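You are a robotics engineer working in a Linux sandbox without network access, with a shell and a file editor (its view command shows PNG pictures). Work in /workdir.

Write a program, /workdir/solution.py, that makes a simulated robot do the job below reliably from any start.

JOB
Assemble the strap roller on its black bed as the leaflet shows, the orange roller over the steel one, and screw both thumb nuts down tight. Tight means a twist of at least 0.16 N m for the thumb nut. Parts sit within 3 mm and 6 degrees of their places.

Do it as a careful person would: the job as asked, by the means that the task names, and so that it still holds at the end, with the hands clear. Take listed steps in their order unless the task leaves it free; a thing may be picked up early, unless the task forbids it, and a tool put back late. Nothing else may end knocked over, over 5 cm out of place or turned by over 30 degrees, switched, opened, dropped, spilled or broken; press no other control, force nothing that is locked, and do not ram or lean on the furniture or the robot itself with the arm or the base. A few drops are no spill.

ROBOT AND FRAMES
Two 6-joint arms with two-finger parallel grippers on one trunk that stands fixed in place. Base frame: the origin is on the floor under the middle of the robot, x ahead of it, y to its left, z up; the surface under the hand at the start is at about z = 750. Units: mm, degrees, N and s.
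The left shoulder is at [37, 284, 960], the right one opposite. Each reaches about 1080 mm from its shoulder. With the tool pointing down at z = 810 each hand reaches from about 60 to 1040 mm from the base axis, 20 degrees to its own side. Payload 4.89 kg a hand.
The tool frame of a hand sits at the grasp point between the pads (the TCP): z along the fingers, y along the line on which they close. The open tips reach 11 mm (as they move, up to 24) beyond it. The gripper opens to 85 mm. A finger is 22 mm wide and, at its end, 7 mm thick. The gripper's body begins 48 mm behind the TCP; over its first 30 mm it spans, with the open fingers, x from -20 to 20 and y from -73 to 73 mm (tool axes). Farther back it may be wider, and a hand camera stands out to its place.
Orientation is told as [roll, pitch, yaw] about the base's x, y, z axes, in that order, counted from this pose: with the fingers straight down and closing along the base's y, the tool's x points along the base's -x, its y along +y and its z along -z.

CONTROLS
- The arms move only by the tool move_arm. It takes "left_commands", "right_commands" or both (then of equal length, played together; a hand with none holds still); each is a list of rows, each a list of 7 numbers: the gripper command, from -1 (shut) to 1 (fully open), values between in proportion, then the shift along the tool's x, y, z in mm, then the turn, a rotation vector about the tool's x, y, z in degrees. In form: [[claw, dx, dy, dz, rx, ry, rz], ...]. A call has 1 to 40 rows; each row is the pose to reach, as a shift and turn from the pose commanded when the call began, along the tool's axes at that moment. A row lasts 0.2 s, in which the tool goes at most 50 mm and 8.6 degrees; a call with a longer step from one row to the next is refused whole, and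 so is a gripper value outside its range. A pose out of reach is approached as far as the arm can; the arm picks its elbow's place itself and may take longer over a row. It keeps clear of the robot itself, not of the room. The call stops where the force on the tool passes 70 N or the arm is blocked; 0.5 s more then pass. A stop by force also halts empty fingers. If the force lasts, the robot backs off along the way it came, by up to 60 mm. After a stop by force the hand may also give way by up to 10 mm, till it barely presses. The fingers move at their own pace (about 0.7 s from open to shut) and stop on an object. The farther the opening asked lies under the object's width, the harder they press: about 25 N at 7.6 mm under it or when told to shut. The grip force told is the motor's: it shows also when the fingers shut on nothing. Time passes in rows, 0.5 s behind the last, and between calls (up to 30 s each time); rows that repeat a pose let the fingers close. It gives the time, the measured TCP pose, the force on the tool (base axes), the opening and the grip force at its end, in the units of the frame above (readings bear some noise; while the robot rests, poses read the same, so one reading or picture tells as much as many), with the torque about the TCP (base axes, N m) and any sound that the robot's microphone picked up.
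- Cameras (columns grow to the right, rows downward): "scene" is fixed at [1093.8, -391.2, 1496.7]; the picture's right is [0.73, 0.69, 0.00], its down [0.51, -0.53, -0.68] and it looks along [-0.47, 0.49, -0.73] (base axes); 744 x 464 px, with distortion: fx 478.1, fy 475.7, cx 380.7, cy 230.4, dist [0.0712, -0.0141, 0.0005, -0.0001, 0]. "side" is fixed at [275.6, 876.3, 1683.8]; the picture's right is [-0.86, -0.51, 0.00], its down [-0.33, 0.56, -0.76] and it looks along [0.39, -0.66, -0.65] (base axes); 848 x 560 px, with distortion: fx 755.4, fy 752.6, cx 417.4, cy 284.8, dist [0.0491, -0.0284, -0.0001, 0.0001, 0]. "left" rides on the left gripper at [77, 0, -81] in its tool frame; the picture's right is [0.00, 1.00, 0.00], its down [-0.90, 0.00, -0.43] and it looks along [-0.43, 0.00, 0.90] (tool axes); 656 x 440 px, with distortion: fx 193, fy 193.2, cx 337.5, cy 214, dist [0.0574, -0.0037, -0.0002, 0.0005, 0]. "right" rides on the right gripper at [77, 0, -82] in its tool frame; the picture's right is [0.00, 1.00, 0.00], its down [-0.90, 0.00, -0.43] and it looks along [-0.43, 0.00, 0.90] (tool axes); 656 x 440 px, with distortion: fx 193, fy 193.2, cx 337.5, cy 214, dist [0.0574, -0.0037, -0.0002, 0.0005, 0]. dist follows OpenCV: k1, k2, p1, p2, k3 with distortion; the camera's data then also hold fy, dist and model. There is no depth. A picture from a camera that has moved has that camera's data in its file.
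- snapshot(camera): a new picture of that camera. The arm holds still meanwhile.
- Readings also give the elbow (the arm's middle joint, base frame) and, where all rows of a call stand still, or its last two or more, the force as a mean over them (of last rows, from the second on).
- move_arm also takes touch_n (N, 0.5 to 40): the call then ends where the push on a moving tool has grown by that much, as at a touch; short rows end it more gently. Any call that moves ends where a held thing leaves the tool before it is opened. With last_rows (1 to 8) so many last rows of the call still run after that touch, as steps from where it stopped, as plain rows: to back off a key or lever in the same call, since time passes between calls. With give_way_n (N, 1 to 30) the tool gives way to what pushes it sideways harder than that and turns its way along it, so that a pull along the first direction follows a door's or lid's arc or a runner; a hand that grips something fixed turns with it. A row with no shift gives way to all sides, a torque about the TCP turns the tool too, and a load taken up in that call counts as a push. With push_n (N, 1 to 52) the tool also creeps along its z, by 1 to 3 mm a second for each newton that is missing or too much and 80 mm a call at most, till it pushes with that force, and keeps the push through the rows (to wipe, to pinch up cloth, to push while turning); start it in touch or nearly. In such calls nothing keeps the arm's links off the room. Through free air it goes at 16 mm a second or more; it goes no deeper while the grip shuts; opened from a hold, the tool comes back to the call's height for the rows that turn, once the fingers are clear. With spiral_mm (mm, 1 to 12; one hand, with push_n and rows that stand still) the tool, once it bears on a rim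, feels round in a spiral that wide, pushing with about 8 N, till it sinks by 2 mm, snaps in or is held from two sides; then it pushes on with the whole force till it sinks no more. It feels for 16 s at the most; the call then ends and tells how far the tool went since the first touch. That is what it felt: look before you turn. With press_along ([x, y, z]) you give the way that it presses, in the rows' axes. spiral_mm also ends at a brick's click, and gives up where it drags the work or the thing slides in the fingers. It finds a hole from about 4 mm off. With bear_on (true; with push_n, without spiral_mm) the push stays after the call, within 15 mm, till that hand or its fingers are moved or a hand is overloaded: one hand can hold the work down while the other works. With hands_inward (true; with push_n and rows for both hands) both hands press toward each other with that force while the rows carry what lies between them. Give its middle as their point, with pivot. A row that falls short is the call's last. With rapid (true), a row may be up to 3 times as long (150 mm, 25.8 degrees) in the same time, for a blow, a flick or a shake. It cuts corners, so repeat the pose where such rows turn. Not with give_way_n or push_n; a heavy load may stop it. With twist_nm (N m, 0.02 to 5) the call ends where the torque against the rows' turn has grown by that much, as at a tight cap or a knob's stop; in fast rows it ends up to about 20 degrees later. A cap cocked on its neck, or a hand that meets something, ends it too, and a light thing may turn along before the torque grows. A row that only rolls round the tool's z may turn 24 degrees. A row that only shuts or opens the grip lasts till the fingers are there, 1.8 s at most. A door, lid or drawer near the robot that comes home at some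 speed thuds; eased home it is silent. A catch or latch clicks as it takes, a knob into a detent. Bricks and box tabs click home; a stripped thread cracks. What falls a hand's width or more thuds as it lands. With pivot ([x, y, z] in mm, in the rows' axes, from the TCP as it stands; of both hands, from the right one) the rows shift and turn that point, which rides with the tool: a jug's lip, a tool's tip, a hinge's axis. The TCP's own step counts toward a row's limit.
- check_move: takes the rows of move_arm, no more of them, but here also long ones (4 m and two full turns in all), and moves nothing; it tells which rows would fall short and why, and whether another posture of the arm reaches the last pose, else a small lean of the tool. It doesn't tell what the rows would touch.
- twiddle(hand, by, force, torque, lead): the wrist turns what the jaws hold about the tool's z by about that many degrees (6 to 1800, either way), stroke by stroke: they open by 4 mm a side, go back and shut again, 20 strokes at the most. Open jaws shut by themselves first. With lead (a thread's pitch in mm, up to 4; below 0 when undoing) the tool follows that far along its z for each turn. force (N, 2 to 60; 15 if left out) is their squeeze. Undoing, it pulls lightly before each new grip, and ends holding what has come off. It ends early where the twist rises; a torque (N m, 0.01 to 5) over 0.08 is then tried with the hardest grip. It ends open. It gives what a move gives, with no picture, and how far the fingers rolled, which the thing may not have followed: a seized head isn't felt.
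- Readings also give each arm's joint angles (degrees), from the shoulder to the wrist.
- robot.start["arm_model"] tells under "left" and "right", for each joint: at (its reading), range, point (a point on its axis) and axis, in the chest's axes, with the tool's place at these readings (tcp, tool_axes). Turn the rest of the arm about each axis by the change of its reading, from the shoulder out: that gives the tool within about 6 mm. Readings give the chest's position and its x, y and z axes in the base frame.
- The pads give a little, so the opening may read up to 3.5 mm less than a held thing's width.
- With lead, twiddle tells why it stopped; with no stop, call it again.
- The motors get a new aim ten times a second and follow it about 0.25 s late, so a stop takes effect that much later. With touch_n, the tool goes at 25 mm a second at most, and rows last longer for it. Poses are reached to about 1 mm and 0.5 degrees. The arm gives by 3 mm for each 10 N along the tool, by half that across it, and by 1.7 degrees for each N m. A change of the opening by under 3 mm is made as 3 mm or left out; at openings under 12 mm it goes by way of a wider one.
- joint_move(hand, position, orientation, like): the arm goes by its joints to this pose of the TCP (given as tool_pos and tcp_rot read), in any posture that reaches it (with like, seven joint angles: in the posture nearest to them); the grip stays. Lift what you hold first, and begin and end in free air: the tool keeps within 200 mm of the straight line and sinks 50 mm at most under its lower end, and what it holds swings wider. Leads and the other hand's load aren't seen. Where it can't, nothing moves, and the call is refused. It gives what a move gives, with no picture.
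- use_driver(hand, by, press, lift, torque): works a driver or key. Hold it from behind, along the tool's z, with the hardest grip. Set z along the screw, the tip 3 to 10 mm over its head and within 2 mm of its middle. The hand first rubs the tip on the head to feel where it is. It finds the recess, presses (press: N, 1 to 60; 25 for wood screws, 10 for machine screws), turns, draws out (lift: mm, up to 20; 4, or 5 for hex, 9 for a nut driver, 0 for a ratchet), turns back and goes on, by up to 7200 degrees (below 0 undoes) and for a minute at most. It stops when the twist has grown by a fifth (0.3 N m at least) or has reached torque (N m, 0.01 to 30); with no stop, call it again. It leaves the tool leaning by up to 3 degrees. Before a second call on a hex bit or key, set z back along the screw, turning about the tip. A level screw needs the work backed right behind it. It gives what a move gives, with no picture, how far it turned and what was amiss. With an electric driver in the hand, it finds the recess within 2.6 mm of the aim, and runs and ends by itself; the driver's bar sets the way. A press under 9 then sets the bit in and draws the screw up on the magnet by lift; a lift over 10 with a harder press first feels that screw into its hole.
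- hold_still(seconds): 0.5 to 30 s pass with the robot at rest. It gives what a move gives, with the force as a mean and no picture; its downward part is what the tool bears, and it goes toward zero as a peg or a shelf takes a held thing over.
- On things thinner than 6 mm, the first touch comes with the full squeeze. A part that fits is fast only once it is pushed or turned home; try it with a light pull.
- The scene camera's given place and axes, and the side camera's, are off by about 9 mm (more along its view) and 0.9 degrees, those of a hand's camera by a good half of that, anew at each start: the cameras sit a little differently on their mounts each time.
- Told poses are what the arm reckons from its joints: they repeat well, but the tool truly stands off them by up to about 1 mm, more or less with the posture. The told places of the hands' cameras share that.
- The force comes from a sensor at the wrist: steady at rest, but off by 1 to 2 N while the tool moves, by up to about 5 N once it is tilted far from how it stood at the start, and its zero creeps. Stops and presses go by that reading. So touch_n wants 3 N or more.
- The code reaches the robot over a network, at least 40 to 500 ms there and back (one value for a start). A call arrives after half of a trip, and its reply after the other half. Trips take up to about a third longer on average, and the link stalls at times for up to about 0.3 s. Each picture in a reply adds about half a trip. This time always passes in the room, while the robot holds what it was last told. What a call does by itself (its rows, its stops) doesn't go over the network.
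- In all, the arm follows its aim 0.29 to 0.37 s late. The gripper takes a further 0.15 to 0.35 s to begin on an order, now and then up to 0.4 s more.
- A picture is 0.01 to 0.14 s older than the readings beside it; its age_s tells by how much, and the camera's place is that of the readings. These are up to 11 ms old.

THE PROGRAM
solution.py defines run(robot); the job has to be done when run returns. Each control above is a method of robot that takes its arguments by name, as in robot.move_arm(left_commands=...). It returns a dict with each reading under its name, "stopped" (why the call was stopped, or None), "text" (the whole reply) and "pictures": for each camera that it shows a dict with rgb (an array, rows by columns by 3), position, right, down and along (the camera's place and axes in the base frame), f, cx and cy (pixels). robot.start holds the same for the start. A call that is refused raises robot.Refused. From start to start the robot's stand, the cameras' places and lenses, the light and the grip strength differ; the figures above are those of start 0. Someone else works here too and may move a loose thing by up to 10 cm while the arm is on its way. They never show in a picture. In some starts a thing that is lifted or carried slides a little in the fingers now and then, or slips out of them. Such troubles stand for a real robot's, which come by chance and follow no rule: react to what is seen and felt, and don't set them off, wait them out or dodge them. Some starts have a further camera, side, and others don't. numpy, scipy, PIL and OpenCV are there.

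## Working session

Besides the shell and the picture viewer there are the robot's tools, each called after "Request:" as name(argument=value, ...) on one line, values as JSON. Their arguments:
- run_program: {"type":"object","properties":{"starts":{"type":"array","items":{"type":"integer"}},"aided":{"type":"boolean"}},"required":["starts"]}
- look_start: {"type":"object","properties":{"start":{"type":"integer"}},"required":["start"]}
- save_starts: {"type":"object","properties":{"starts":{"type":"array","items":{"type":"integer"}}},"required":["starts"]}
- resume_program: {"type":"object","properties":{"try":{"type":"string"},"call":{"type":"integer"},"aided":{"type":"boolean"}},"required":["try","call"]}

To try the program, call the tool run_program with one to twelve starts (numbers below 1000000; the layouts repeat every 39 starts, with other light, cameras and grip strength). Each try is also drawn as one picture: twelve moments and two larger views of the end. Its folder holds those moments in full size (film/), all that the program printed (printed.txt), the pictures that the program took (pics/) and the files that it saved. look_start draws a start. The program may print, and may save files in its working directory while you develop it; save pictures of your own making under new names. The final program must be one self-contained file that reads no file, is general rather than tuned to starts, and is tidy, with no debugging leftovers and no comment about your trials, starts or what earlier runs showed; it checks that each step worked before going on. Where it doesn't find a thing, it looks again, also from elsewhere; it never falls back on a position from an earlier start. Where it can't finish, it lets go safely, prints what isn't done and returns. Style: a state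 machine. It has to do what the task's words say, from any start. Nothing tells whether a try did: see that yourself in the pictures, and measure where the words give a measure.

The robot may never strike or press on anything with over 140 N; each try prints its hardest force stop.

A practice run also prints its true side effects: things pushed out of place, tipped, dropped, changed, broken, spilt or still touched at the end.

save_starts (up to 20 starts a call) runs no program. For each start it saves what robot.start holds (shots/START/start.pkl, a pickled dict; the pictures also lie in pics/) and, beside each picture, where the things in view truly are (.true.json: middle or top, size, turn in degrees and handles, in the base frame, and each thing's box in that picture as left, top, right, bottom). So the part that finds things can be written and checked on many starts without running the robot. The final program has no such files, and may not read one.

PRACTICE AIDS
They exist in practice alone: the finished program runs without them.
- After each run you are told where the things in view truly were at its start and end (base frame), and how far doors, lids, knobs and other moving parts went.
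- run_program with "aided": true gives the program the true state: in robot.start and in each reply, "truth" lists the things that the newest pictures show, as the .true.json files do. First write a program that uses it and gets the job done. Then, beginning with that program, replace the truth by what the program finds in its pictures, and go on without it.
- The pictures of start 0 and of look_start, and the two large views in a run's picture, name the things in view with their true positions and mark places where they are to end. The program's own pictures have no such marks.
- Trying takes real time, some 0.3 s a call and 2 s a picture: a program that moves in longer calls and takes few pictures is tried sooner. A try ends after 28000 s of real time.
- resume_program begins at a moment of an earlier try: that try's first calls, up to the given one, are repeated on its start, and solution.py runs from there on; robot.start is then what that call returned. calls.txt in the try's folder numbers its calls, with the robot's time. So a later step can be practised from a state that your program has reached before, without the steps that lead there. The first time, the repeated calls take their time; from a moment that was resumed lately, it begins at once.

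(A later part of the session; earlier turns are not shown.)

```bash
cd /workdir && cat src/p1*.py src/p2*.py
```

```text
"""Assembles the strap roller in the leaflet's order and tightens its thumb nuts.

The hand cameras are calibrated on the bed, and every part is found by matching the edges of its model to their
pictures. Hand, grip and path are planned for reach and clearance. A state machine picks each part, measures it in
the fingers, lowers it by touch, checks its seat, and searches for it again if it was moved or lost.
Lengths are in mm, angles in degrees unless they are part of a twist, and poses are 4 x 4 matrices.
"""
from dataclasses import dataclass, field
from functools import lru_cache
from itertools import product

import cv2
import numpy as np
from scipy.linalg import eigh
from scipy.spatial.transform import Rotation

X, Y, Z = np.eye(3)
SIGNS = np.array(list(product((1, -1), repeat=3)))


# ---------------------------------------------------------------- geometry

def pose(p=(0, 0, 0), turn=None):
    """A 4 x 4 pose from a place and a rotation matrix."""
    m = np.eye(4)
    m[:3, 3] = p
    if turn is not None:
        m[:3, :3] = turn
    return m


def about(axis, degrees):
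    return cv2.Rodrigues(np.asarray(axis, float) * np.radians(degrees))[0]


def inverse(m):
    return pose(-m[:3, :3].T @ m[:3, 3], m[:3, :3].T)


def apply(m, points):
    return np.asarray(points, float) @ m[:3, :3].T + m[:3, 3]


def rotvec(turn):
    return Rotation.from_matrix(turn).as_rotvec()


def nudged(m, twist):
    """The pose shifted and turned about its own origin, along the outer axes."""
    return pose(m[:3, 3] + twist[:3], cv2.Rodrigues(np.array(twist[3:], float))[0] @ m[:3, :3])


def difference(m, start):
    return np.r_[m[:3, 3] - start[:3, 3], rotvec(m[:3, :3] @ start[:3, :3].T)]


def unit(v):
    v = np.asarray(v, float)
    return v / np.maximum(np.linalg.norm(v, axis=-1, keepdims=True), 1e-9)


def within(points, xs, ys):
    return (points[:, 0] > xs[0]) & (points[:, 0] < xs[1]) & (points[:, 1] > ys[0]) & (points[:, 1] < ys[1])


class Boxes:
    """A body as a union of turned boxes."""

    def __init__(self, items=()):
        items = list(items)
        self.middle = np.array([i[0] for i in items], float).reshape(-1, 3)
        self.axes = np.array([i[1] for i in items], float).reshape(-1, 3, 3)
        self.half = np.array([i[2] for i in items], float).reshape(-1, 3)

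    @staticmethod
    def of(middle, axes, half):
        boxes = Boxes()
        boxes.middle, boxes.axes, boxes.half = middle, axes, half
        return boxes

    @staticmethod
    def join(bodies):
        bodies = [Boxes(), *bodies]
        return Boxes.of(*(np.concatenate([getattr(b, k) for b in bodies]) for k in ("middle", "axes", "half")))

    def at(self, m):
        return Boxes.of(apply(m, self.middle), m[:3, :3] @ self.axes, self.half)

    def hides(self, eye, points, margin):
        """Which points have a box, grown by the margin, between them and the eye."""
        if not len(self.half) or not len(points):
            return np.zeros(len(points), bool)
        start = np.einsum("bi,bij->bj", eye - self.middle, self.axes)[:, None]
        step = (points - eye) @ self.axes
        step[np.abs(step) < 1e-6] = 1e-6
        half = np.maximum(self.half + margin, 0.01)[:, None]
        middle, spread = -start / step, half / np.abs(step)
        enter, leave = (middle - spread).max(2), (middle + spread).min(2)
        return ((enter < leave) & (enter < 1) & (enter > 0)).any(0)

    def gap(self, other, limit=25.0):
        """A lower bound of the distance between two bodies, up to the limit."""
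        apart = other.middle[None] - self.middle[:, None]
        extent = [(np.abs(b.axes) * b.half[:, None]).sum(2) for b in (self, other)]
        i, j = np.nonzero((np.abs(apart) - extent[0][:, None] - extent[1][None]).max(2) < limit)
        if not len(i):
            return limit
        a, b = self.axes[i].transpose(0, 2, 1), other.axes[j].transpose(0, 2, 1)
        crossed = np.cross(a[:, :, None], b[:, None]).reshape(-1, 9, 3)
        lines = np.concatenate([a, b, unit(crossed)], 1)
        gaps = (np.abs(lines @ apart[i, j][:, :, None]) - np.abs(lines @ self.axes[i]) @ self.half[i][:, :, None]
                - np.abs(lines @ other.axes[j]) @ other.half[j][:, :, None])[:, :, 0]
        gaps[:, 6:][np.linalg.norm(crossed, axis=2) < 1e-3] = -1e3
        return min(limit, gaps.max(1).min())


def block(xs, ys, zs):
    spans = np.sort(np.array([xs, ys, zs], float))
    return spans.mean(1), np.eye(3), (spans[:, 1] - spans[:, 0]) / 2


def circle(radius, x=0.0, y=0.0, corners=36):
    angles = (np.arange(corners) + 0.5) * 2 * np.pi / corners
    return np.c_[x + radius * np.cos(angles), y + radius * np.sin(angles)]


def rounded(xs, ys, radii):
    """A rectangle's outline with rounded corners, anticlockwise from the corner at the highest x and y."""
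    outline = []
    for k, radius in enumerate(np.broadcast_to(radii, 4)):
        sx, sy = ((1, 1), (-1, 1), (-1, -1), (1, -1))[k]
        angles = np.radians(90 * k + np.linspace(0, 90, 7 if radius else 1))
        outline.append(np.c_[xs[sx > 0] + radius * (np.cos(angles) - sx), ys[sy > 0] + radius * (np.sin(angles) - sy)])
    return np.vstack(outline)


class Shape:
    """What a thing looks like: sampled edges with the normals of their two faces, and boxes that fill it."""

    def __init__(self, spacing=2.0):
        self.spacing, self.lines, self.blocks = spacing, [], []

    def line(self, a, b, face, other_face, smooth=False):
        a, b = np.array(a, float), np.array(b, float)
        length = np.linalg.norm(b - a)
        count = max(1, int(round(length / self.spacing + 0.013)))
        for share in (np.arange(count) + 0.5) / count:
            self.lines.append(np.r_[a + share * (b - a), unit(b - a), face, other_face, smooth, length / count])

    def rim(self, outline, z, up, closed=True):
        for a, b in zip(outline, np.roll(outline, -1, 0) if closed else outline[1:]):
            self.line([*a, z], [*b, z], up * Z, unit([b[1] - a[1], a[0] - b[0], 0]))

    def posts(self, outline, z0, z1, top_outline=None):
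        sides = unit(np.c_[(np.roll(outline, -1, 0) - outline)[:, ::-1] * [1, -1], np.zeros(len(outline))])
        tops = outline if top_outline is None else top_outline
        for corner, top, side, before in zip(outline, tops, sides, np.roll(sides, 1, 0)):
            self.line([*corner, z0], [*top, z1], side, before, smooth=side @ before > 0.8)

    def prism(self, outline, z0, z1):
        self.rim(outline, z0, -1)
        self.rim(outline, z1, 1)
        self.posts(outline, z0, z1)

    def fill(self, xs, ys, zs, radius=0.0):
        xs, ys, cut = np.sort(xs), np.sort(ys), np.array([radius, -radius]) * 0.6
        self.blocks.append(block(xs, ys + cut, zs))
        if radius:
            self.blocks.append(block(xs + cut, ys, zs))

    def fill_round(self, radius, zs, x=0.0, y=0.0, boxes=6):
        half = [radius, radius * np.tan(np.pi / 2 / boxes), (zs[1] - zs[0]) / 2]
        for k in range(boxes):
            self.blocks.append((np.array([x, y, np.mean(zs)]), about(Z, 180 * k / boxes), half))

    def done(self, frame=np.eye(4)):
        lines, turn = np.array(self.lines).reshape(-1, 14), frame[:3, :3].T
        self.points = apply(frame, lines[:, :3])
        self.along, self.face, self.other_face = lines[:, 3:6] @ turn, lines[:, 6:9] @ turn, lines[:, 9:12] @ turn
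        self.smooth, self.length = lines[:, 12] > 0, lines[:, 13]
        self.body = Boxes(self.blocks).at(frame)
        self.core = np.average(self.body.middle, 0, self.body.half.prod(1))
        return self

    def seen_from(self, eye):
        """The edge samples that show from a place in the shape's frame."""
        rays = eye - self.points
        one, other = (rays * self.face).sum(1) > 0, (rays * self.other_face).sum(1) > 0
        index = np.nonzero(np.where(self.smooth, one ^ other, one | other))[0]
        return index[~self.body.hides(eye, self.points[index], -0.7)]

    @lru_cache(maxsize=None)
    def outline_from(self, direction):
        """A few dozen samples, spread evenly over the edges that show from afar in a direction."""
        index = self.seen_from(260 * unit(direction))
        lengths = np.cumsum(self.length[index] * np.linalg.norm(np.cross(self.along[index], unit(direction)), axis=1))
        return index[np.searchsorted(lengths, (np.arange(48) + 0.5) / 48 * lengths[-1])]


# ---------------------------------------------------------------- the kit

TABLE_Z = 750.0
BOARD_THICK, BED_TOP, STUD_TOP = 24.0, 25.0, 144.0
BOARD_X, BOARD_Y = (-75.0, 84.5), (-425.0, 195.0)
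BED_X, BED_Y = (-47.7, 47.7), (-81.7, 81.7)
STUD_X, STUD_Y = 12.0, 61.0


def bed_shape():
    """The origin lies on the board, under the middle of the bed."""
    shape = Shape(4.0)
    outline = rounded(BED_X, BED_Y, 7)
    shape.rim(outline, BED_TOP - 0.65, 1)
    shape.rim(outline, 0.9, -1)
    shape.fill(BED_X, BED_Y, (0, BED_TOP))
    shape.spacing = 3.0
    for side in (1, -1):
        stud, tip = circle(4, STUD_X, side * STUD_Y), circle(3, STUD_X, side * STUD_Y, 12)
        shape.posts(stud, BED_TOP + 4, STUD_TOP - 2.5)
        shape.rim(tip, STUD_TOP - 0.2, 1)
        shape.fill_round(4, (BED_TOP, STUD_TOP), STUD_X, side * STUD_Y, 4)
        for x, y in ((STUD_X, 45 * side), (-30, 15 * side)):
            shape.fill((x - 3, x + 3), (y - 3, y + 3), (BED_TOP, BED_TOP + 12))
    return shape.done()


def sheet_block(depths, heights):
    """A slab of the leaflet, which leans back from the front edge of its stand."""
    sheet = pose([79.5, -75, 25], about(Y, 36.1))
    middle, _, half = block(depths, (-212, 212), heights)
    return apply(sheet, middle), sheet[:3, :3], half


def board_shape():
    """The project board in the bed's frame, with the table, the parts' cradles and the leaflet on its stand."""
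    shape = Shape(8.0)
    shape.rim(rounded(BOARD_X, BOARD_Y, 0), 0, 1)
    shape.fill(BOARD_X, BOARD_Y, (-BOARD_THICK, 0))
    shape.fill((-900, 900), (-1200, 1200), (-100, -BOARD_THICK))
    for side in (1, -1):
        for x in (-3, 57):
            ys = -235 + side * np.array([37.0, 47.0])
            shape.fill((x - 14, x + 14), ys, (0, 11))
            shape.fill((x - 14, x - 8), ys, (0, 22))
            shape.fill((x + 8, x + 14), ys, (0, 22))
        shape.fill((-72, -38), -245 + side * np.array([37.0, 47.0]), (0, 7))
    shape.fill((85, 270), (-295, 145), (-BOARD_THICK, 25))
    shape.blocks += [sheet_block((8, 16), (0, 30)), sheet_block((0, 12), (30, 330))]   # its lower edge can be eased back
    return shape.done()


def cheek_shape():
    shape = Shape()
    outline = rounded((-20.9, 20.9), (-16.9, 16.9), (12, 12, 0, 0))
    slot = [[-7.6, -16.9], [-7.6, -4.5], [7.6, -4.5], [7.6, -16.9]]
    shape.rim(outline, -36.9, -1)
    shape.posts(outline, -36.9, 36.8)
    shape.rim(np.vstack([outline[:-1], slot, outline[-1:]]), 36.8, 1)
    shape.rim(circle(4.6, 0, 7, 16)[::-1], 36.8, 1)
    shape.rim(circle(4.6, 0, 7, 16)[::-1], -36.9, -1)
    shape.line([-7.6, -16.9, -18], [7.6, -16.9, -18], -Y, Z)
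    for side in (1, -1):
        shape.line([7.6 * side, -16.9, -18], [7.6 * side, -16.9, 36.8], -Y, -side * X)
        shape.fill((7.6 * side, 21 * side), (-17, 8), (-37, 37))
    shape.fill((-13, 13), (-4.5, 17), (-37, 37))
    shape.fill((-17.5, 17.5), (-4.5, 13.5), (-37, 37))
    shape.fill((-21, 21), (-17, 0), (-37, -18))
    return shape.done()


def roller_shape():
    shape = Shape()
    shape.prism(circle(15, corners=48), -35, 35)
    shape.fill_round(15, (-35, 35))
    shape.fill_round(7, (-48.5, 48.5), boxes=3)
    for side in (1, -1):
        shape.posts(circle(7), 35 * side, 48 * side)
        shape.rim(circle(7, corners=20), 48 * side, side)
    return shape.done(pose(turn=about(X, 90)))


def pad_shape():
    shape = Shape(1.5)
    shape.prism(rounded((-6.8, 6.8), (-5.3, 5.3), 0), -13.85, 13.85)
    shape.fill((-7, 7), (-5.5, 5.5), (-14, 14))
    return shape.done()


def bridge_shape():
    shape = Shape(2.5)
    shape.prism(rounded((-11.8, 11.8), (-73.8, 73.8), 5.8), -5.9, 5.9)
    shape.fill((-12, 12), (-74, 74), (-6, 6), 5)
    for side, up in product((1, -1), repeat=2):
        shape.rim(circle(5, 0, STUD_Y * side, 16)[::-1], 5.9 * up, up)
    return shape.done()


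def nut_shape():
    shape = Shape()
    shape.prism(circle(15, corners=12), -3, 8.4)
    shape.rim(circle(9, corners=24), -8.4, -1)
    shape.posts(circle(9, corners=24), -8.4, -3)
    shape.rim(circle(4.2, corners=16)[::-1], 8.4, 1)
    shape.rim(circle(4.2, corners=16)[::-1], -8.4, -1)
    shape.fill_round(14.5, (-3, 8.5))
    shape.fill_round(9, (-8.5, -3), boxes=4)
    return shape.done()


def guide_shape():
    shape = Shape()
    outline = rounded((-12.8, 12.8), (-25.8, 25.8), 2.8)
    shape.rim(outline, -23.4, -1)
    shape.posts(outline, -23.4, 23.3)
    shape.fill((-13, 13), (-26, 26), (-23.5, 16.3), 2.5)
    for side in (1, -1):
        shape.rim(side * rounded((-12.8, 12.8), (11.1, 25.8), (2.8, 2.8, 0, 0)), 23.3, 1)
        shape.rim(circle(3.5, 0, 15 * side, 12)[::-1], -23.4, -1)
        shape.line([12.8 * side, -11.1, 16.3], [12.8 * side, 11.1, 16.3], side * X, Z)
        shape.fill((-13, 13), (11.1 * side, 26 * side), (0, 23.5), 2.5)
        for end in (1, -1):
            shape.line([12.8 * side, 11.1 * end, 16.3], [12.8 * side, 11.1 * end, 23.3], side * X, -end * Y)
    return shape.done()


@dataclass(eq=False)
class Jaw:
    """Two opposite faces of a part that the fingers can close on."""
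    axis: np.ndarray
    between: tuple         # the block whose sides they are
    points: tuple = ()     # the preferred points to grip
    passes: tuple = ()     # and the lengths by which the tips pass them

    @property
    def width(self):
        return 2 * self.between[2] @ self.axis


@dataclass(eq=False)
class Kind:
    """A sort of part, with the origin in its middle and z up as it is mounted."""
    shape: Shape
    colour: str
    rests: list = field(default_factory=list)   # (turn, height of the origin, turn about the vertical that repeats it)
    alike: list = field(default_factory=list)   # turns that leave it the same
    jaws: list = field(default_factory=list)
    swing: float = 180.0                        # how far a grip may lean about the closing axis


def centred(*half):
    return block(*((-h, h) for h in half))


LEVEL = np.eye(3)
HALF_TURNS = [LEVEL, about(Z, 180), about(X, 180), about(Y, 180)]
ROLLER = dict(shape=roller_shape(), rests=[(LEVEL, 19.0, 180), (LEVEL, 15.0, 180)], swing=30.0,
              alike=[about(Y, a) @ h for a in range(0, 360, 6) for h in HALF_TURNS[:2]],
              jaws=[Jaw(X, centred(15, 35, 2), [(0, 0, 0), (0, 12, 0), (0, -12, 0), (0, 24, 0), (0, -24, 0)], (10, 7))])
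BED = Kind(bed_shape(), "black", [(LEVEL, 0.0, 360)])
BOARD = Kind(board_shape(), "")
LEAFLET_EDGE = Boxes([sheet_block((0, 12), (0, 40))])
STEEL, RUBBER = Kind(colour="grey", **ROLLER), Kind(colour="orange", **ROLLER)
CHEEK = Kind(cheek_shape(), "green",
             [(LEVEL, 37.0, 360), (about(X, 90), 17.0, 360), (about(X, -90), 17.0, 360), (about(Y, 90), 21.0, 360),
              (about(Y, -90), 21.0, 360), (about(X, 180), 37.0, 360)], [LEVEL],
             [Jaw(X, block((-21, 21), (-17, 5), (-37, 37)), [(0, -4, 20), (0, -4, 0), (0, -4, -20)], (14, 4)),
              Jaw(Y, centred(10, 17, 37), [(0, 0, 20), (0, 0, 0), (0, 0, -20)], (14, 4)), Jaw(Z, centred(19, 15, 37))])
PAD = Kind(pad_shape(), "brass", [(LEVEL, 14.0, 180), (about(X, 90), 5.5, 180), (about(Y, 90), 7.0, 180)], HALF_TURNS,
           [Jaw(X, centred(7, 5.5, 14), [(0, 0, 6), (0, 0, 0)], (6, 3)), Jaw(Y, centred(7, 5.5, 14)), Jaw(Z, centred(7, 5.5, 14))])
BRIDGE = Kind(bridge_shape(), "grey", [(LEVEL, 14.0, 180), (LEVEL, 6.0, 180), (about(Y, 90), 12.0, 180)], HALF_TURNS,
              [Jaw(X, centred(12, 56, 6), [(0, 0, 0), (0, 18, 0), (0, -18, 0)], (9, 4)), Jaw(Z, centred(12, 56, 6))])
NUT = Kind(nut_shape(), "brass", [(LEVEL, 8.5, 30), (about(X, 180), 8.5, 30), (about(X, 90), 14.5, 360)],
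           [about(Z, a) for a in range(0, 360, 30)],
           [Jaw(X, block((-14.5, 14.5), (-4, 4), (-3, 8.5)), [(0, 0, 2.5)], (8.5, 4)), Jaw(Z, centred(7, 7, 8.5))])
GUIDE = Kind(guide_shape(), "blue",
             [(LEVEL, 23.5, 180), (about(Y, 90), 13.0, 360), (about(X, 90), 26.0, 360), (about(X, 180), 23.5, 180)],
             HALF_TURNS[:2], [Jaw(Y, centred(11, 26, 23.5), [(0, 0, 8), (0, 0, -6)], (14, 7)),
                              Jaw(X, block((-13, 13), (-24, 24), (-23.5, 16)), [(0, 0, 4)], (10, 6))])


@dataclass(eq=False)
class Step:
    """One part's place in the leaflet."""
    name: str
    kind: Kind
    seat: np.ndarray       # in the bed's frame
    entry: float           # how far above the seat it first meets its guides
    last_rim: float        # how far above the seat it passes the last edge that can catch it
    slots: tuple = ()      # the sides of the cheeks whose slots guide it


CHEEK_STEPS = {1: Step("left cheek", CHEEK, pose([STUD_X, 54, 62]), 119, 12),
               -1: Step("right cheek", CHEEK, pose([STUD_X, -54, 62], about(Z, 180)), 119, 12)}
FIRST_NUT = Step("left thumb nut", NUT, pose([STUD_X, STUD_Y, 136.5]), 16, 15)
STEPS = [
    *CHEEK_STEPS.values(),
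    Step("steel roller", STEEL, pose([STUD_X, 0, 51]), 63, 53, (1, -1)),
    Step("orange roller", RUBBER, pose([STUD_X, 0, 81]), 33, 23, (1, -1)),
    Step("left pressure pad", PAD, pose([STUD_X, 43, 102]), 11, 10, (1,)),
    Step("right pressure pad", PAD, pose([STUD_X, -43, 102]), 11, 10, (-1,)),
    Step("bridge bar", BRIDGE, pose([STUD_X, 0, 122]), 28, 8.5),
    FIRST_NUT,
    Step("right thumb nut", NUT, pose([STUD_X, -STUD_Y, 136.5]), 16, 15),
    FIRST_NUT,   # once more, since the second nut may have taken load off it
    Step("strap guide", GUIDE, pose([-30, 0, 48.5]), 12, 10),
]
PITCH, THREAD_START = 1.25, 8.0   # a nut meets the thread this far above its seat


@dataclass(eq=False)
class Thing:
    """Something in the room. Its pose is told in the frame of what carries it, and is None while it is missing."""
    kind: Kind
    pose: np.ndarray = None
    holder: object = None      # the hand that holds it
    base: object = None        # the bed, once it is mounted
    step: Step = None
    last_seen: np.ndarray = None

    def frame(self, tool=None):
        if self.holder:
            return self.holder.tool if tool is None else tool
        return self.base.pose if self.base else np.eye(4)

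    def place(self, tool=None):
        return self.frame(tool) @ self.pose

    def hand_over(self, holder=None, base=None):
        place = self.place()
        if self.holder:
            self.holder.held = None
        if holder:
            holder.held = self
        self.holder, self.base = holder, base
        self.pose = inverse(self.frame()) @ place

    def go_missing(self):
        self.hand_over()
        self.last_seen, self.pose, self.step = self.pose, None, None


def bodies(things):
    return Boxes.join([t.kind.shape.body.at(t.place()) for t in things if t.pose is not None and t.holder is None])


# ---------------------------------------------------------------- the robot's shape

FULL_OPENING = 85.0
DOWN = np.diag([-1.0, 1.0, -1.0])
UPPER_ARM, FOREARM, SIDE_OFFSET, WRIST_OFFSET, HAND_LENGTH = 425.0, 392.0, 134.0, 100.0, 242.0


def tip_length(opening):
    """How far the finger tips reach beyond the TCP."""
    return np.sqrt(57.5 ** 2 - (opening / 2 - 5.5) ** 2) - 33.0


def beam(a, b, across, half_width, half_thickness):
    a, b = np.array(a, float), np.array(b, float)
    along = unit(b - a)
    return ((a + b) / 2, np.column_stack([across, np.cross(along, across), along]),
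            [half_width, half_thickness, np.linalg.norm(b - a) / 2])


@lru_cache(maxsize=None)
def hand_body(opening, camera=True):
    """The gripper in its tool frame."""
    tip, half, shut = tip_length(opening), opening / 2, 1 - opening / FULL_OPENING
    blocks = [block((-20, 20), (-22, 22), (-62, -48)), block((-20, 20), (-45, 45), (-100, -62)),
              block((-38, 38), (-38, 38), (-290, -95)), block((-60, -35), (-24, 24), (-132, -78))]
    for s in (1, -1):
        blocks += [block((-11, 11), (s * half, s * (half + 7.5)), (tip - 38, tip)),
                   beam((0, s * (half + 5), tip - 6), (0, s * (half + 27), tip - 49), X, 9, 4),
                   block((-13.5, 13.5), (s * (half + 1), s * (half + 16)), (tip - 50, tip - 35)),
                   beam((0, s * (half + 8), tip - 40), (0, s * (half + 28), tip - 52), X, 13.5, 7),
                   beam((0, s * (half + 25), tip - 46), (0, s * (62 - 7 * shut), 24 * shut - 93), X, 14, 7.5),
                   beam((0, s * 13, -77), (0, s * (half + 7.7), tip - 40), X, 19.5, 6.5)]
    if camera:
        blocks += [(np.array([83.0, 0, -94]), about(Y, -25.5), [17, 17, 17]), block((35, 80), (-8, 8), (-130, -95))]
    return Boxes(blocks)
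```

```bash
cd /workdir && cat src/p3*.py
```

```text
# ---------------------------------------------------------------- seeing

ARM_ERROR = np.array([0.6, 0.6, 0.5, 0.002, 0.002, 0.002])
MOUNT_ERROR = np.array([5, 5, 6, 0.012, 0.012, 0.012])
ON_A_SURFACE = np.array([8, 8, 0.3, 0.002, 0.002, 0.2])
ANY_WAY = np.array([6, 6, 6, 0.15, 0.15, 0.15])
FINE = (1.5, 1.0, 0.8, 0.7, 0.6)
DIRECTIONS = 8
EDGE_TRUST = 60.0    # a thing's edges in one picture weigh at most as much as this many samples
BLOOM = 0.5          # pixels by which a full contrast shifts an edge toward its dark side


def camera_pose(picture):
    u, _, v = np.linalg.svd(np.column_stack([picture["right"], picture["down"], picture["along"]]))
    return pose(picture["position"], u @ v)


def ramp(values, low, high):
    return np.clip((values - low) / (high - low), 0, 1)


def colour_share(rgb, colour):
    """How well pixels fit a part's colour, from 0 to 1, in light from deep shade to glare."""
    r, g, b = np.moveaxis(rgb, -1, 0)
    top = np.maximum(np.maximum(r, g), b) + 10
    if colour == "green":
        return ramp((g - r) / top, 0.0, 0.12) * ramp((g - b) / top, -0.04, 0.02)
    if colour == "blue":
        return ramp((b - r) / top, 0.1, 0.3) * ramp((b - g) / top, -0.04, 0.03)
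    if colour == "orange":
        return ramp((r - b) / top, 0.25, 0.45) * ramp((r - g) / (r - b + 10).clip(1), 0.3, 0.45)
    if colour == "brass":
        return (ramp((r - b) / top, 0.25, 0.5) * ramp((r - g) / (r - b + 10).clip(1), 0.55, 0.42)
                * ramp((r - g) / top, -0.12, -0.03))
    grey = ramp((top - 10 - np.minimum(np.minimum(r, g), b)) / top, 0.6, 0.4)
    return grey * ramp(top, 230, 170) if colour == "black" else grey


class View:
    """A picture of a hand's camera. Its fix is the twist from the told pose of the tool to the true one."""

    def __init__(self, hand, picture):
        self.hand, self.opening = hand, round(hand.opening)
        self.image = cv2.GaussianBlur(picture["rgb"].astype(np.float32), (0, 0), 0.7)
        self.focal = np.array([picture["f"], picture.get("fy", picture["f"])])
        self.centre = np.array([picture["cx"], picture["cy"]])
        self.distortion = np.array(picture.get("dist", np.zeros(5)), float)
        self.told, self.fix = hand.tool, np.zeros(6)
        self.maps = {}

    @property
    def tool(self):
        return nudged(self.told, self.fix)

    @property
    def camera(self):
        return self.tool @ self.hand.mount

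    def project(self, points):
        """Pixels of points, their derivatives by the points, and which of them lie well inside the picture."""
        camera = self.camera
        local = (points - camera[:3, 3]) @ camera[:3, :3]
        depth = np.maximum(local[:, 2:], 1.0)
        flat = local[:, :2] / depth
        x, y = flat.T
        k1, k2, p1, p2, k3 = self.distortion
        r = np.minimum(x * x + y * y, 4.0)
        swell = 1 + r * (k1 + r * (k2 + r * k3))
        skew = np.c_[2 * p1 * x * y + p2 * (r + 2 * x * x), p1 * (r + 2 * y * y) + 2 * p2 * x * y]
        pixels = (flat * swell[:, None] + skew) * self.focal + self.centre
        slope = (camera[:3, :2].T - flat[:, :, None] * camera[:3, 2]) * (self.focal * swell[:, None] / depth)[:, :, None]
        inside = (depth[:, 0] > 20) & (r < 2.5) & ((pixels > 8) & (pixels < np.array(self.image.shape[1::-1]) - 8)).all(1)
        return pixels, slope, inside

    def sample(self, pixels):
        pixels = pixels.astype(np.float32)
        return cv2.remap(self.image, pixels[..., 0], pixels[..., 1], cv2.INTER_CUBIC, borderMode=cv2.BORDER_REPLICATE)

    def showing(self, thing, scene):
        """The thing's edge samples that this picture shows, and their share of those that face the camera."""
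        place, eye, shape = thing.place(self.tool), self.camera[:3, 3], thing.kind.shape
        facing = shape.seen_from(apply(inverse(place), eye))
        points = apply(place, shape.points[facing])
        inside = self.project(points)[2] & (np.linalg.norm(points - eye, axis=1) < 650)
        index, points = facing[inside], points[inside]
        screens = [hand_body(self.opening, False).at(self.tool)]
        for other in scene:
            if other is not thing and other.pose is not None and other.holder in (None, self.hand):
                screens.append(other.kind.shape.body.at(other.place(self.tool)))
        index = index[~Boxes.join(screens).hides(eye, points, 0.8)]
        return index, len(index) / max(len(facing), 1)

    def match(self, thing, index, width):
        """Looks for edges across the thing's samples: their points, pixel gradients, offsets, support and lengths."""
        place, shape = thing.place(self.tool), thing.kind.shape
        points = apply(place, shape.points[index])
        pixels, slope, _ = self.project(points)
        along = (slope @ (shape.along[index] @ place[:3, :3].T)[:, :, None])[:, :, 0]
        length = np.minimum(np.linalg.norm(along, axis=1) * shape.length[index], 4.0)
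        along = unit(along)
        across = along[:, ::-1] * [1, -1]
        steps = np.arange(-int(5 * width) - 4, int(5 * width) + 5) / 2
        line = pixels[:, None] + across[:, None] * steps[:, None]
        before, middle, after = (self.sample(line + shift * along[:, None]) for shift in (-1, 0, 1))
        profile = (before + middle + after) / 3
        rise = np.linalg.norm(profile[:, 2:] - profile[:, :-2], axis=2)
        sideways = np.linalg.norm(after - before, axis=2)[:, 2:-2] / 2
        left, peak, right = rise[:, :-2], rise[:, 1:-1], rise[:, 2:]
        found = (peak > left) & (peak >= right)
        offsets = steps[2:-2] + found * 0.25 * (left - right) / np.minimum(left - 2 * peak + right, -1e-6)
        bright = profile.mean(2) + 10
        offsets = offsets + BLOOM * (bright[:, 4:] - bright[:, :-4]) / (bright[:, 4:] + bright[:, :-4])
        strength = np.maximum(peak - 1.5 * sideways, 0) * 160 / (profile[:, 2:-2].max(2) + 60)
        weights = found * strength / (strength + 10) * np.exp(-offsets ** 2 / (2 * width ** 2))
        support = weights.sum(1)
        offset = (weights * offsets).sum(1) / (support + 1e-9)
        return points, (across[:, None] @ slope)[:, 0], offset, support, length

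    def colour_fit(self, thing, index):
        """How well the faces next to the thing's samples have its colour."""
        place, shape = thing.place(self.tool), thing.kind.shape
        rays = unit(apply(inverse(place), self.camera[:3, 3]) - shape.points[index])
        faces = np.where(((rays * shape.face[index]).sum(1) < (rays * shape.other_face[index]).sum(1))[:, None],
                         shape.face[index], shape.other_face[index])
        pixels = self.project(apply(place, shape.points[index] - 2.5 * faces))[0]
        return colour_share(self.sample(pixels[None])[0], thing.kind.colour).mean()


def fit(views, scene, free, widths=FINE, calibrate=False):
    """Moves the free things, each within its spread, until the models' edges lie on those of the pictures.

    To calibrate, it also moves the cameras on their mounts and the tool in each view.
    """
    used = [t for t in scene if t.pose is not None and (t in free or t.base in free)]
    hands = list({id(v.hand): v.hand for v in views}.values()) if calibrate else []
    moving = views if calibrate else []
    column = {id(item): 6 * k for k, item in enumerate([*hands, *moving, *free])}
    starts = {thing: thing.pose for thing in free}
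    spread = np.concatenate([MOUNT_ERROR] * len(hands) + [ARM_ERROR] * len(moving) + list(free.values()))
    for turn, width in enumerate(widths):
        if turn % 3 == 0:
            shown = [(v, t, v.showing(t, scene)[0]) for v in views for t in used if t.holder in (None, v.hand)]
        errors = [h.mount_error for h in hands] + [v.fix for v in moving] + [difference(t.pose, starts[t]) for t in free]
        normal, pull = np.diag(spread ** -2.0), -np.concatenate(errors) / spread ** 2
        for view, thing, index in shown:
            if len(index) < 4:
                continue
            points, gradient, offset, support, length = view.match(thing, index, width)
            weight = support / (support + 0.15) * length / 3
            weight /= (1 + weight.sum() / EDGE_TRUST) * max(width, 0.7) ** 2

            def lever(frame, axes=LEVEL):
                return np.c_[gradient @ axes, np.cross(points - frame[:3, 3], gradient) @ axes]

            terms = {id(t): lever(t.place(view.tool), t.frame(view.tool)[:3, :3]) for t in (thing, thing.base) if t in free}
            if calibrate:
                terms.update({id(view): -lever(view.tool), id(view.hand): -lever(view.camera, view.camera[:3, :3])})
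            rows = np.hstack(list(terms.values()))
            at = np.concatenate([column[key] + np.arange(6) for key in terms])
            normal[np.ix_(at, at)] += rows.T @ (rows * weight[:, None])
            pull[at] += rows.T @ (weight * offset)
        change = iter(np.linalg.solve(normal, pull).reshape(-1, 6))
        for hand in hands:
            hand.mount_error = hand.mount_error + next(change)
        for view in moving:
            view.fix = view.fix + next(change)
        for thing in free:
            thing.pose = nudged(thing.pose, next(change))


def balanced_mean(values, weights, directions):
    """Halfway between the mean of the values and their mean in the direction where they are lowest."""
    mean = np.average(values, weights=weights)
    floor = 0.04 * weights.sum() * np.eye(3)
    found, whole = (directions.T @ (directions * w[:, None]) for w in (weights * values, weights))
    return (mean + eigh(found + mean * floor, whole + floor, eigvals_only=True)[0]) / 2


def evidence(thing, views, scene, least_share=0.2):
    """How well the pictures bear out the pose of a thing and all it carries, from 0 to 1; None if they hide it."""
    scores, weights = [], []
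    for view, piece in product(views, [thing] + [t for t in scene if t.base is thing]):
        index, share = view.showing(piece, scene)
        if share > least_share and len(index) >= 12:
            _, gradient, _, support, length = view.match(piece, index, 0.8)
            edges = balanced_mean(support / (support + 0.15), length, unit(gradient))
            scores.append(edges * (0.4 + 0.6 * min(1.0, view.colour_fit(piece, index) / 0.6)))
            weights.append(length.sum() * share)
    return np.average(scores, weights=weights) if scores else None


def search_maps(view):
    """The picture without distortion, and per direction how near each pixel is to an edge that runs that way."""
    if not view.maps:
        lens = np.array([[view.focal[0], 0, view.centre[0]], [0, view.focal[1], view.centre[1]], [0, 0, 1]])
        image = cv2.undistort(view.image, lens, view.distortion)
        dx, dy = (cv2.Sobel(image, cv2.CV_32F, *order) / 8 for order in ((1, 0), (0, 1)))
        cos, sin = (dx * dx - dy * dy).sum(2), (2 * dx * dy).sum(2)
        energy = np.hypot(cos, sin) + 1e-6
        strength = np.sqrt(energy) * 160 / (image.max(2) + 60)
        strength = strength ** 2 / (strength ** 2 + 8 ** 2)
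        layers = []
        for angle in np.arange(DIRECTIONS) * 2 * np.pi / DIRECTIONS:
            layer = strength * ramp((cos * np.cos(angle) + sin * np.sin(angle)) / energy, 0.45, 0.9)
            layers.append(cv2.GaussianBlur(cv2.dilate(layer.astype(np.float32), np.ones((2, 2))), (0, 0), 0.7))
        view.maps = {"image": image, "edges": np.array(layers)}
    return view.maps


def pinhole_cells(view, points, shifts):
    """Flat pixel numbers in the search maps for all points under all shifts; 0 where they leave the picture."""
    camera = view.camera
    lens = np.array([[view.focal[0], 0, view.centre[0] + 0.5], [0, view.focal[1], view.centre[1] + 0.5], [0, 0, 1]])
    to_pixels = camera[:3, :3] @ lens.T
    base, moved = ((points - camera[:3, 3]) @ to_pixels).astype(np.float32), (shifts @ to_pixels).astype(np.float32)
    scale = 1 / np.maximum(moved[:, None, 2] + base[:, 2], 10)
    u, v = (((moved[:, None, k] + base[:, k]) * scale).astype(np.int32) for k in (0, 1))
    rows, columns = view.image.shape[:2]
    return np.where((u > 0) & (u < columns) & (v > 0) & (v < rows), v * columns + u, 0)


def covered(view, things):
    """The pixels of the search maps that the hand and the given things take up."""
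    mask = np.zeros(view.image.shape[:2], np.uint8)
    boxes = Boxes.join([hand_body(view.opening, False).at(view.tool), bodies(things)])
    for middle, axes, half in zip(boxes.middle, boxes.axes, boxes.half):
        local = apply(inverse(view.camera), middle + (SIGNS * (half + 0.5)) @ axes.T)
        if local[:, 2].min() > 5:
            corners = local[:, :2] / local[:, 2:] * view.focal + view.centre
            cv2.fillConvexPoly(mask, cv2.convexHull(np.round(corners).astype(np.int32)), 1)
    mask[0, 0] = 1
    return mask.astype(bool)


def candidates(kind, views, known, spots, turns, count):
    """The poses that match the pictures best, coarsely, among all the given spots and (turn, offset) pairs."""
    shape, layers = kind.shape, []
    likely, seen = np.zeros(len(spots)), np.zeros(len(spots))
    for view in views:
        maps, hidden = search_maps(view), covered(view, known)
        colour = colour_share(maps["image"], kind.colour).astype(np.float32)
        layers.append((view, np.where(hidden, 0.3, maps["edges"]).astype(np.float32).ravel(),
                       np.where(hidden, 0.4, colour).ravel()))
        cells = pinhole_cells(view, np.array([turn @ shape.core + offset for turn, offset in (turns[0], turns[-1])]), spots)
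        near = cv2.dilate(cv2.blur(colour * ~hidden, (3, 3)), np.ones((5, 5))).ravel()
        likely += near[cells].max(1)
        seen += ~hidden.ravel()[cells].all(1)
    spots = spots[(seen > 0) & (likely > 0.3 * seen)]
    tiles = np.unique(np.floor(spots / 70), axis=0, return_inverse=True)[1].ravel()
    results = []
    for tile in np.unique(tiles):
        group = spots[tiles == tile]
        centre = group.mean(0)
        nearest = sorted((layer for layer in layers if layer[0].project(centre[None])[2][0]),
                         key=lambda layer: np.linalg.norm(layer[0].camera[:3, 3] - centre))[:3]
        for turn, offset in turns if nearest else []:
            place, total, weight = pose(centre + offset, turn), 0.0, 0.0
            for view, edges, colour in nearest:
                eye = view.camera[:3, 3]
                index = shape.outline_from(tuple(np.round(unit(apply(inverse(place), eye)) * 8)))
                points = apply(place, shape.points[index])
                along = (view.project(points)[1] @ (shape.along[index] @ turn.T)[:, :, None])[:, :, 0]
                layer = np.round(np.arctan2(-along[:, 0], along[:, 1]) * DIRECTIONS / np.pi).astype(int) % DIRECTIONS
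                inner = apply(place, (shape.points[index[::3]] + shape.core) / 2)
                cells = pinhole_cells(view, np.vstack([points, inner]), group - centre)
                score = edges[cells[:, :len(index)] + layer * colour.size].mean(1)
                closeness = np.linalg.norm(eye - centre) ** -2
                total = total + closeness * score * (0.4 + 0.6 * colour[cells[:, len(index):]].mean(1))
                weight += closeness
            best = np.argmax(total)
            results.append((total[best] / weight, pose(group[best] + offset, turn)))
    chosen = []
    for _, place in sorted(results, key=lambda result: -result[0]):
        if all(mismatch(kind, place, other) > 6 for other in chosen):
            chosen.append(place)
            if len(chosen) == count:
                break
    return chosen


def nearest_alike(kind, place, turn):
    """The same pose of a symmetric part, told with the axes that are nearest to the given ones."""
    options = place[:3, :3] @ np.array(kind.alike or [LEVEL])
    return pose(place[:3, 3], options[np.argmax((options * turn).sum((1, 2)))])


def mismatch(kind, place, other):
    """The largest distance between matching points of a part in two poses."""
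    points = kind.shape.points[::15]
    place = nearest_alike(kind, place, other[:3, :3])
    return np.linalg.norm(apply(place, points) - apply(other, points), axis=1).max()


def resting_turns(kind, rests, frame):
    """(turn, offset) pairs for all headings of the given ways to rest."""
    step = np.degrees(3.5 / np.linalg.norm(kind.shape.points[:, :2], axis=1).max())
    return [(about(Z, heading) @ frame[:3, :3] @ turn, height * Z) for turn, height, period in rests
            for heading in np.linspace(0, period, int(np.ceil(period / min(step, 15))), endpoint=False)]


def grid(xs, ys, step):
    return np.array([(x, y, 0.0) for x in np.arange(xs[0], xs[1] + 0.1, step) for y in np.arange(ys[0], ys[1] + 0.1, step)])


def best_pose(thing, places, views, scene, spread):
    """Refines each pose against the pictures, and returns the best with its evidence. The thing keeps its own pose."""
    kept, best = thing.pose, (0.0, None)
    for place in places:
        thing.pose = place
        fit(views, scene, {thing: spread}, (2.5, 1.8, 1.3, 1.0, 0.8, 0.7))
        best = max(best, (evidence(thing, views, scene) or 0.0, thing.pose), key=lambda result: result[0])
    thing.pose = kept
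    return best
```

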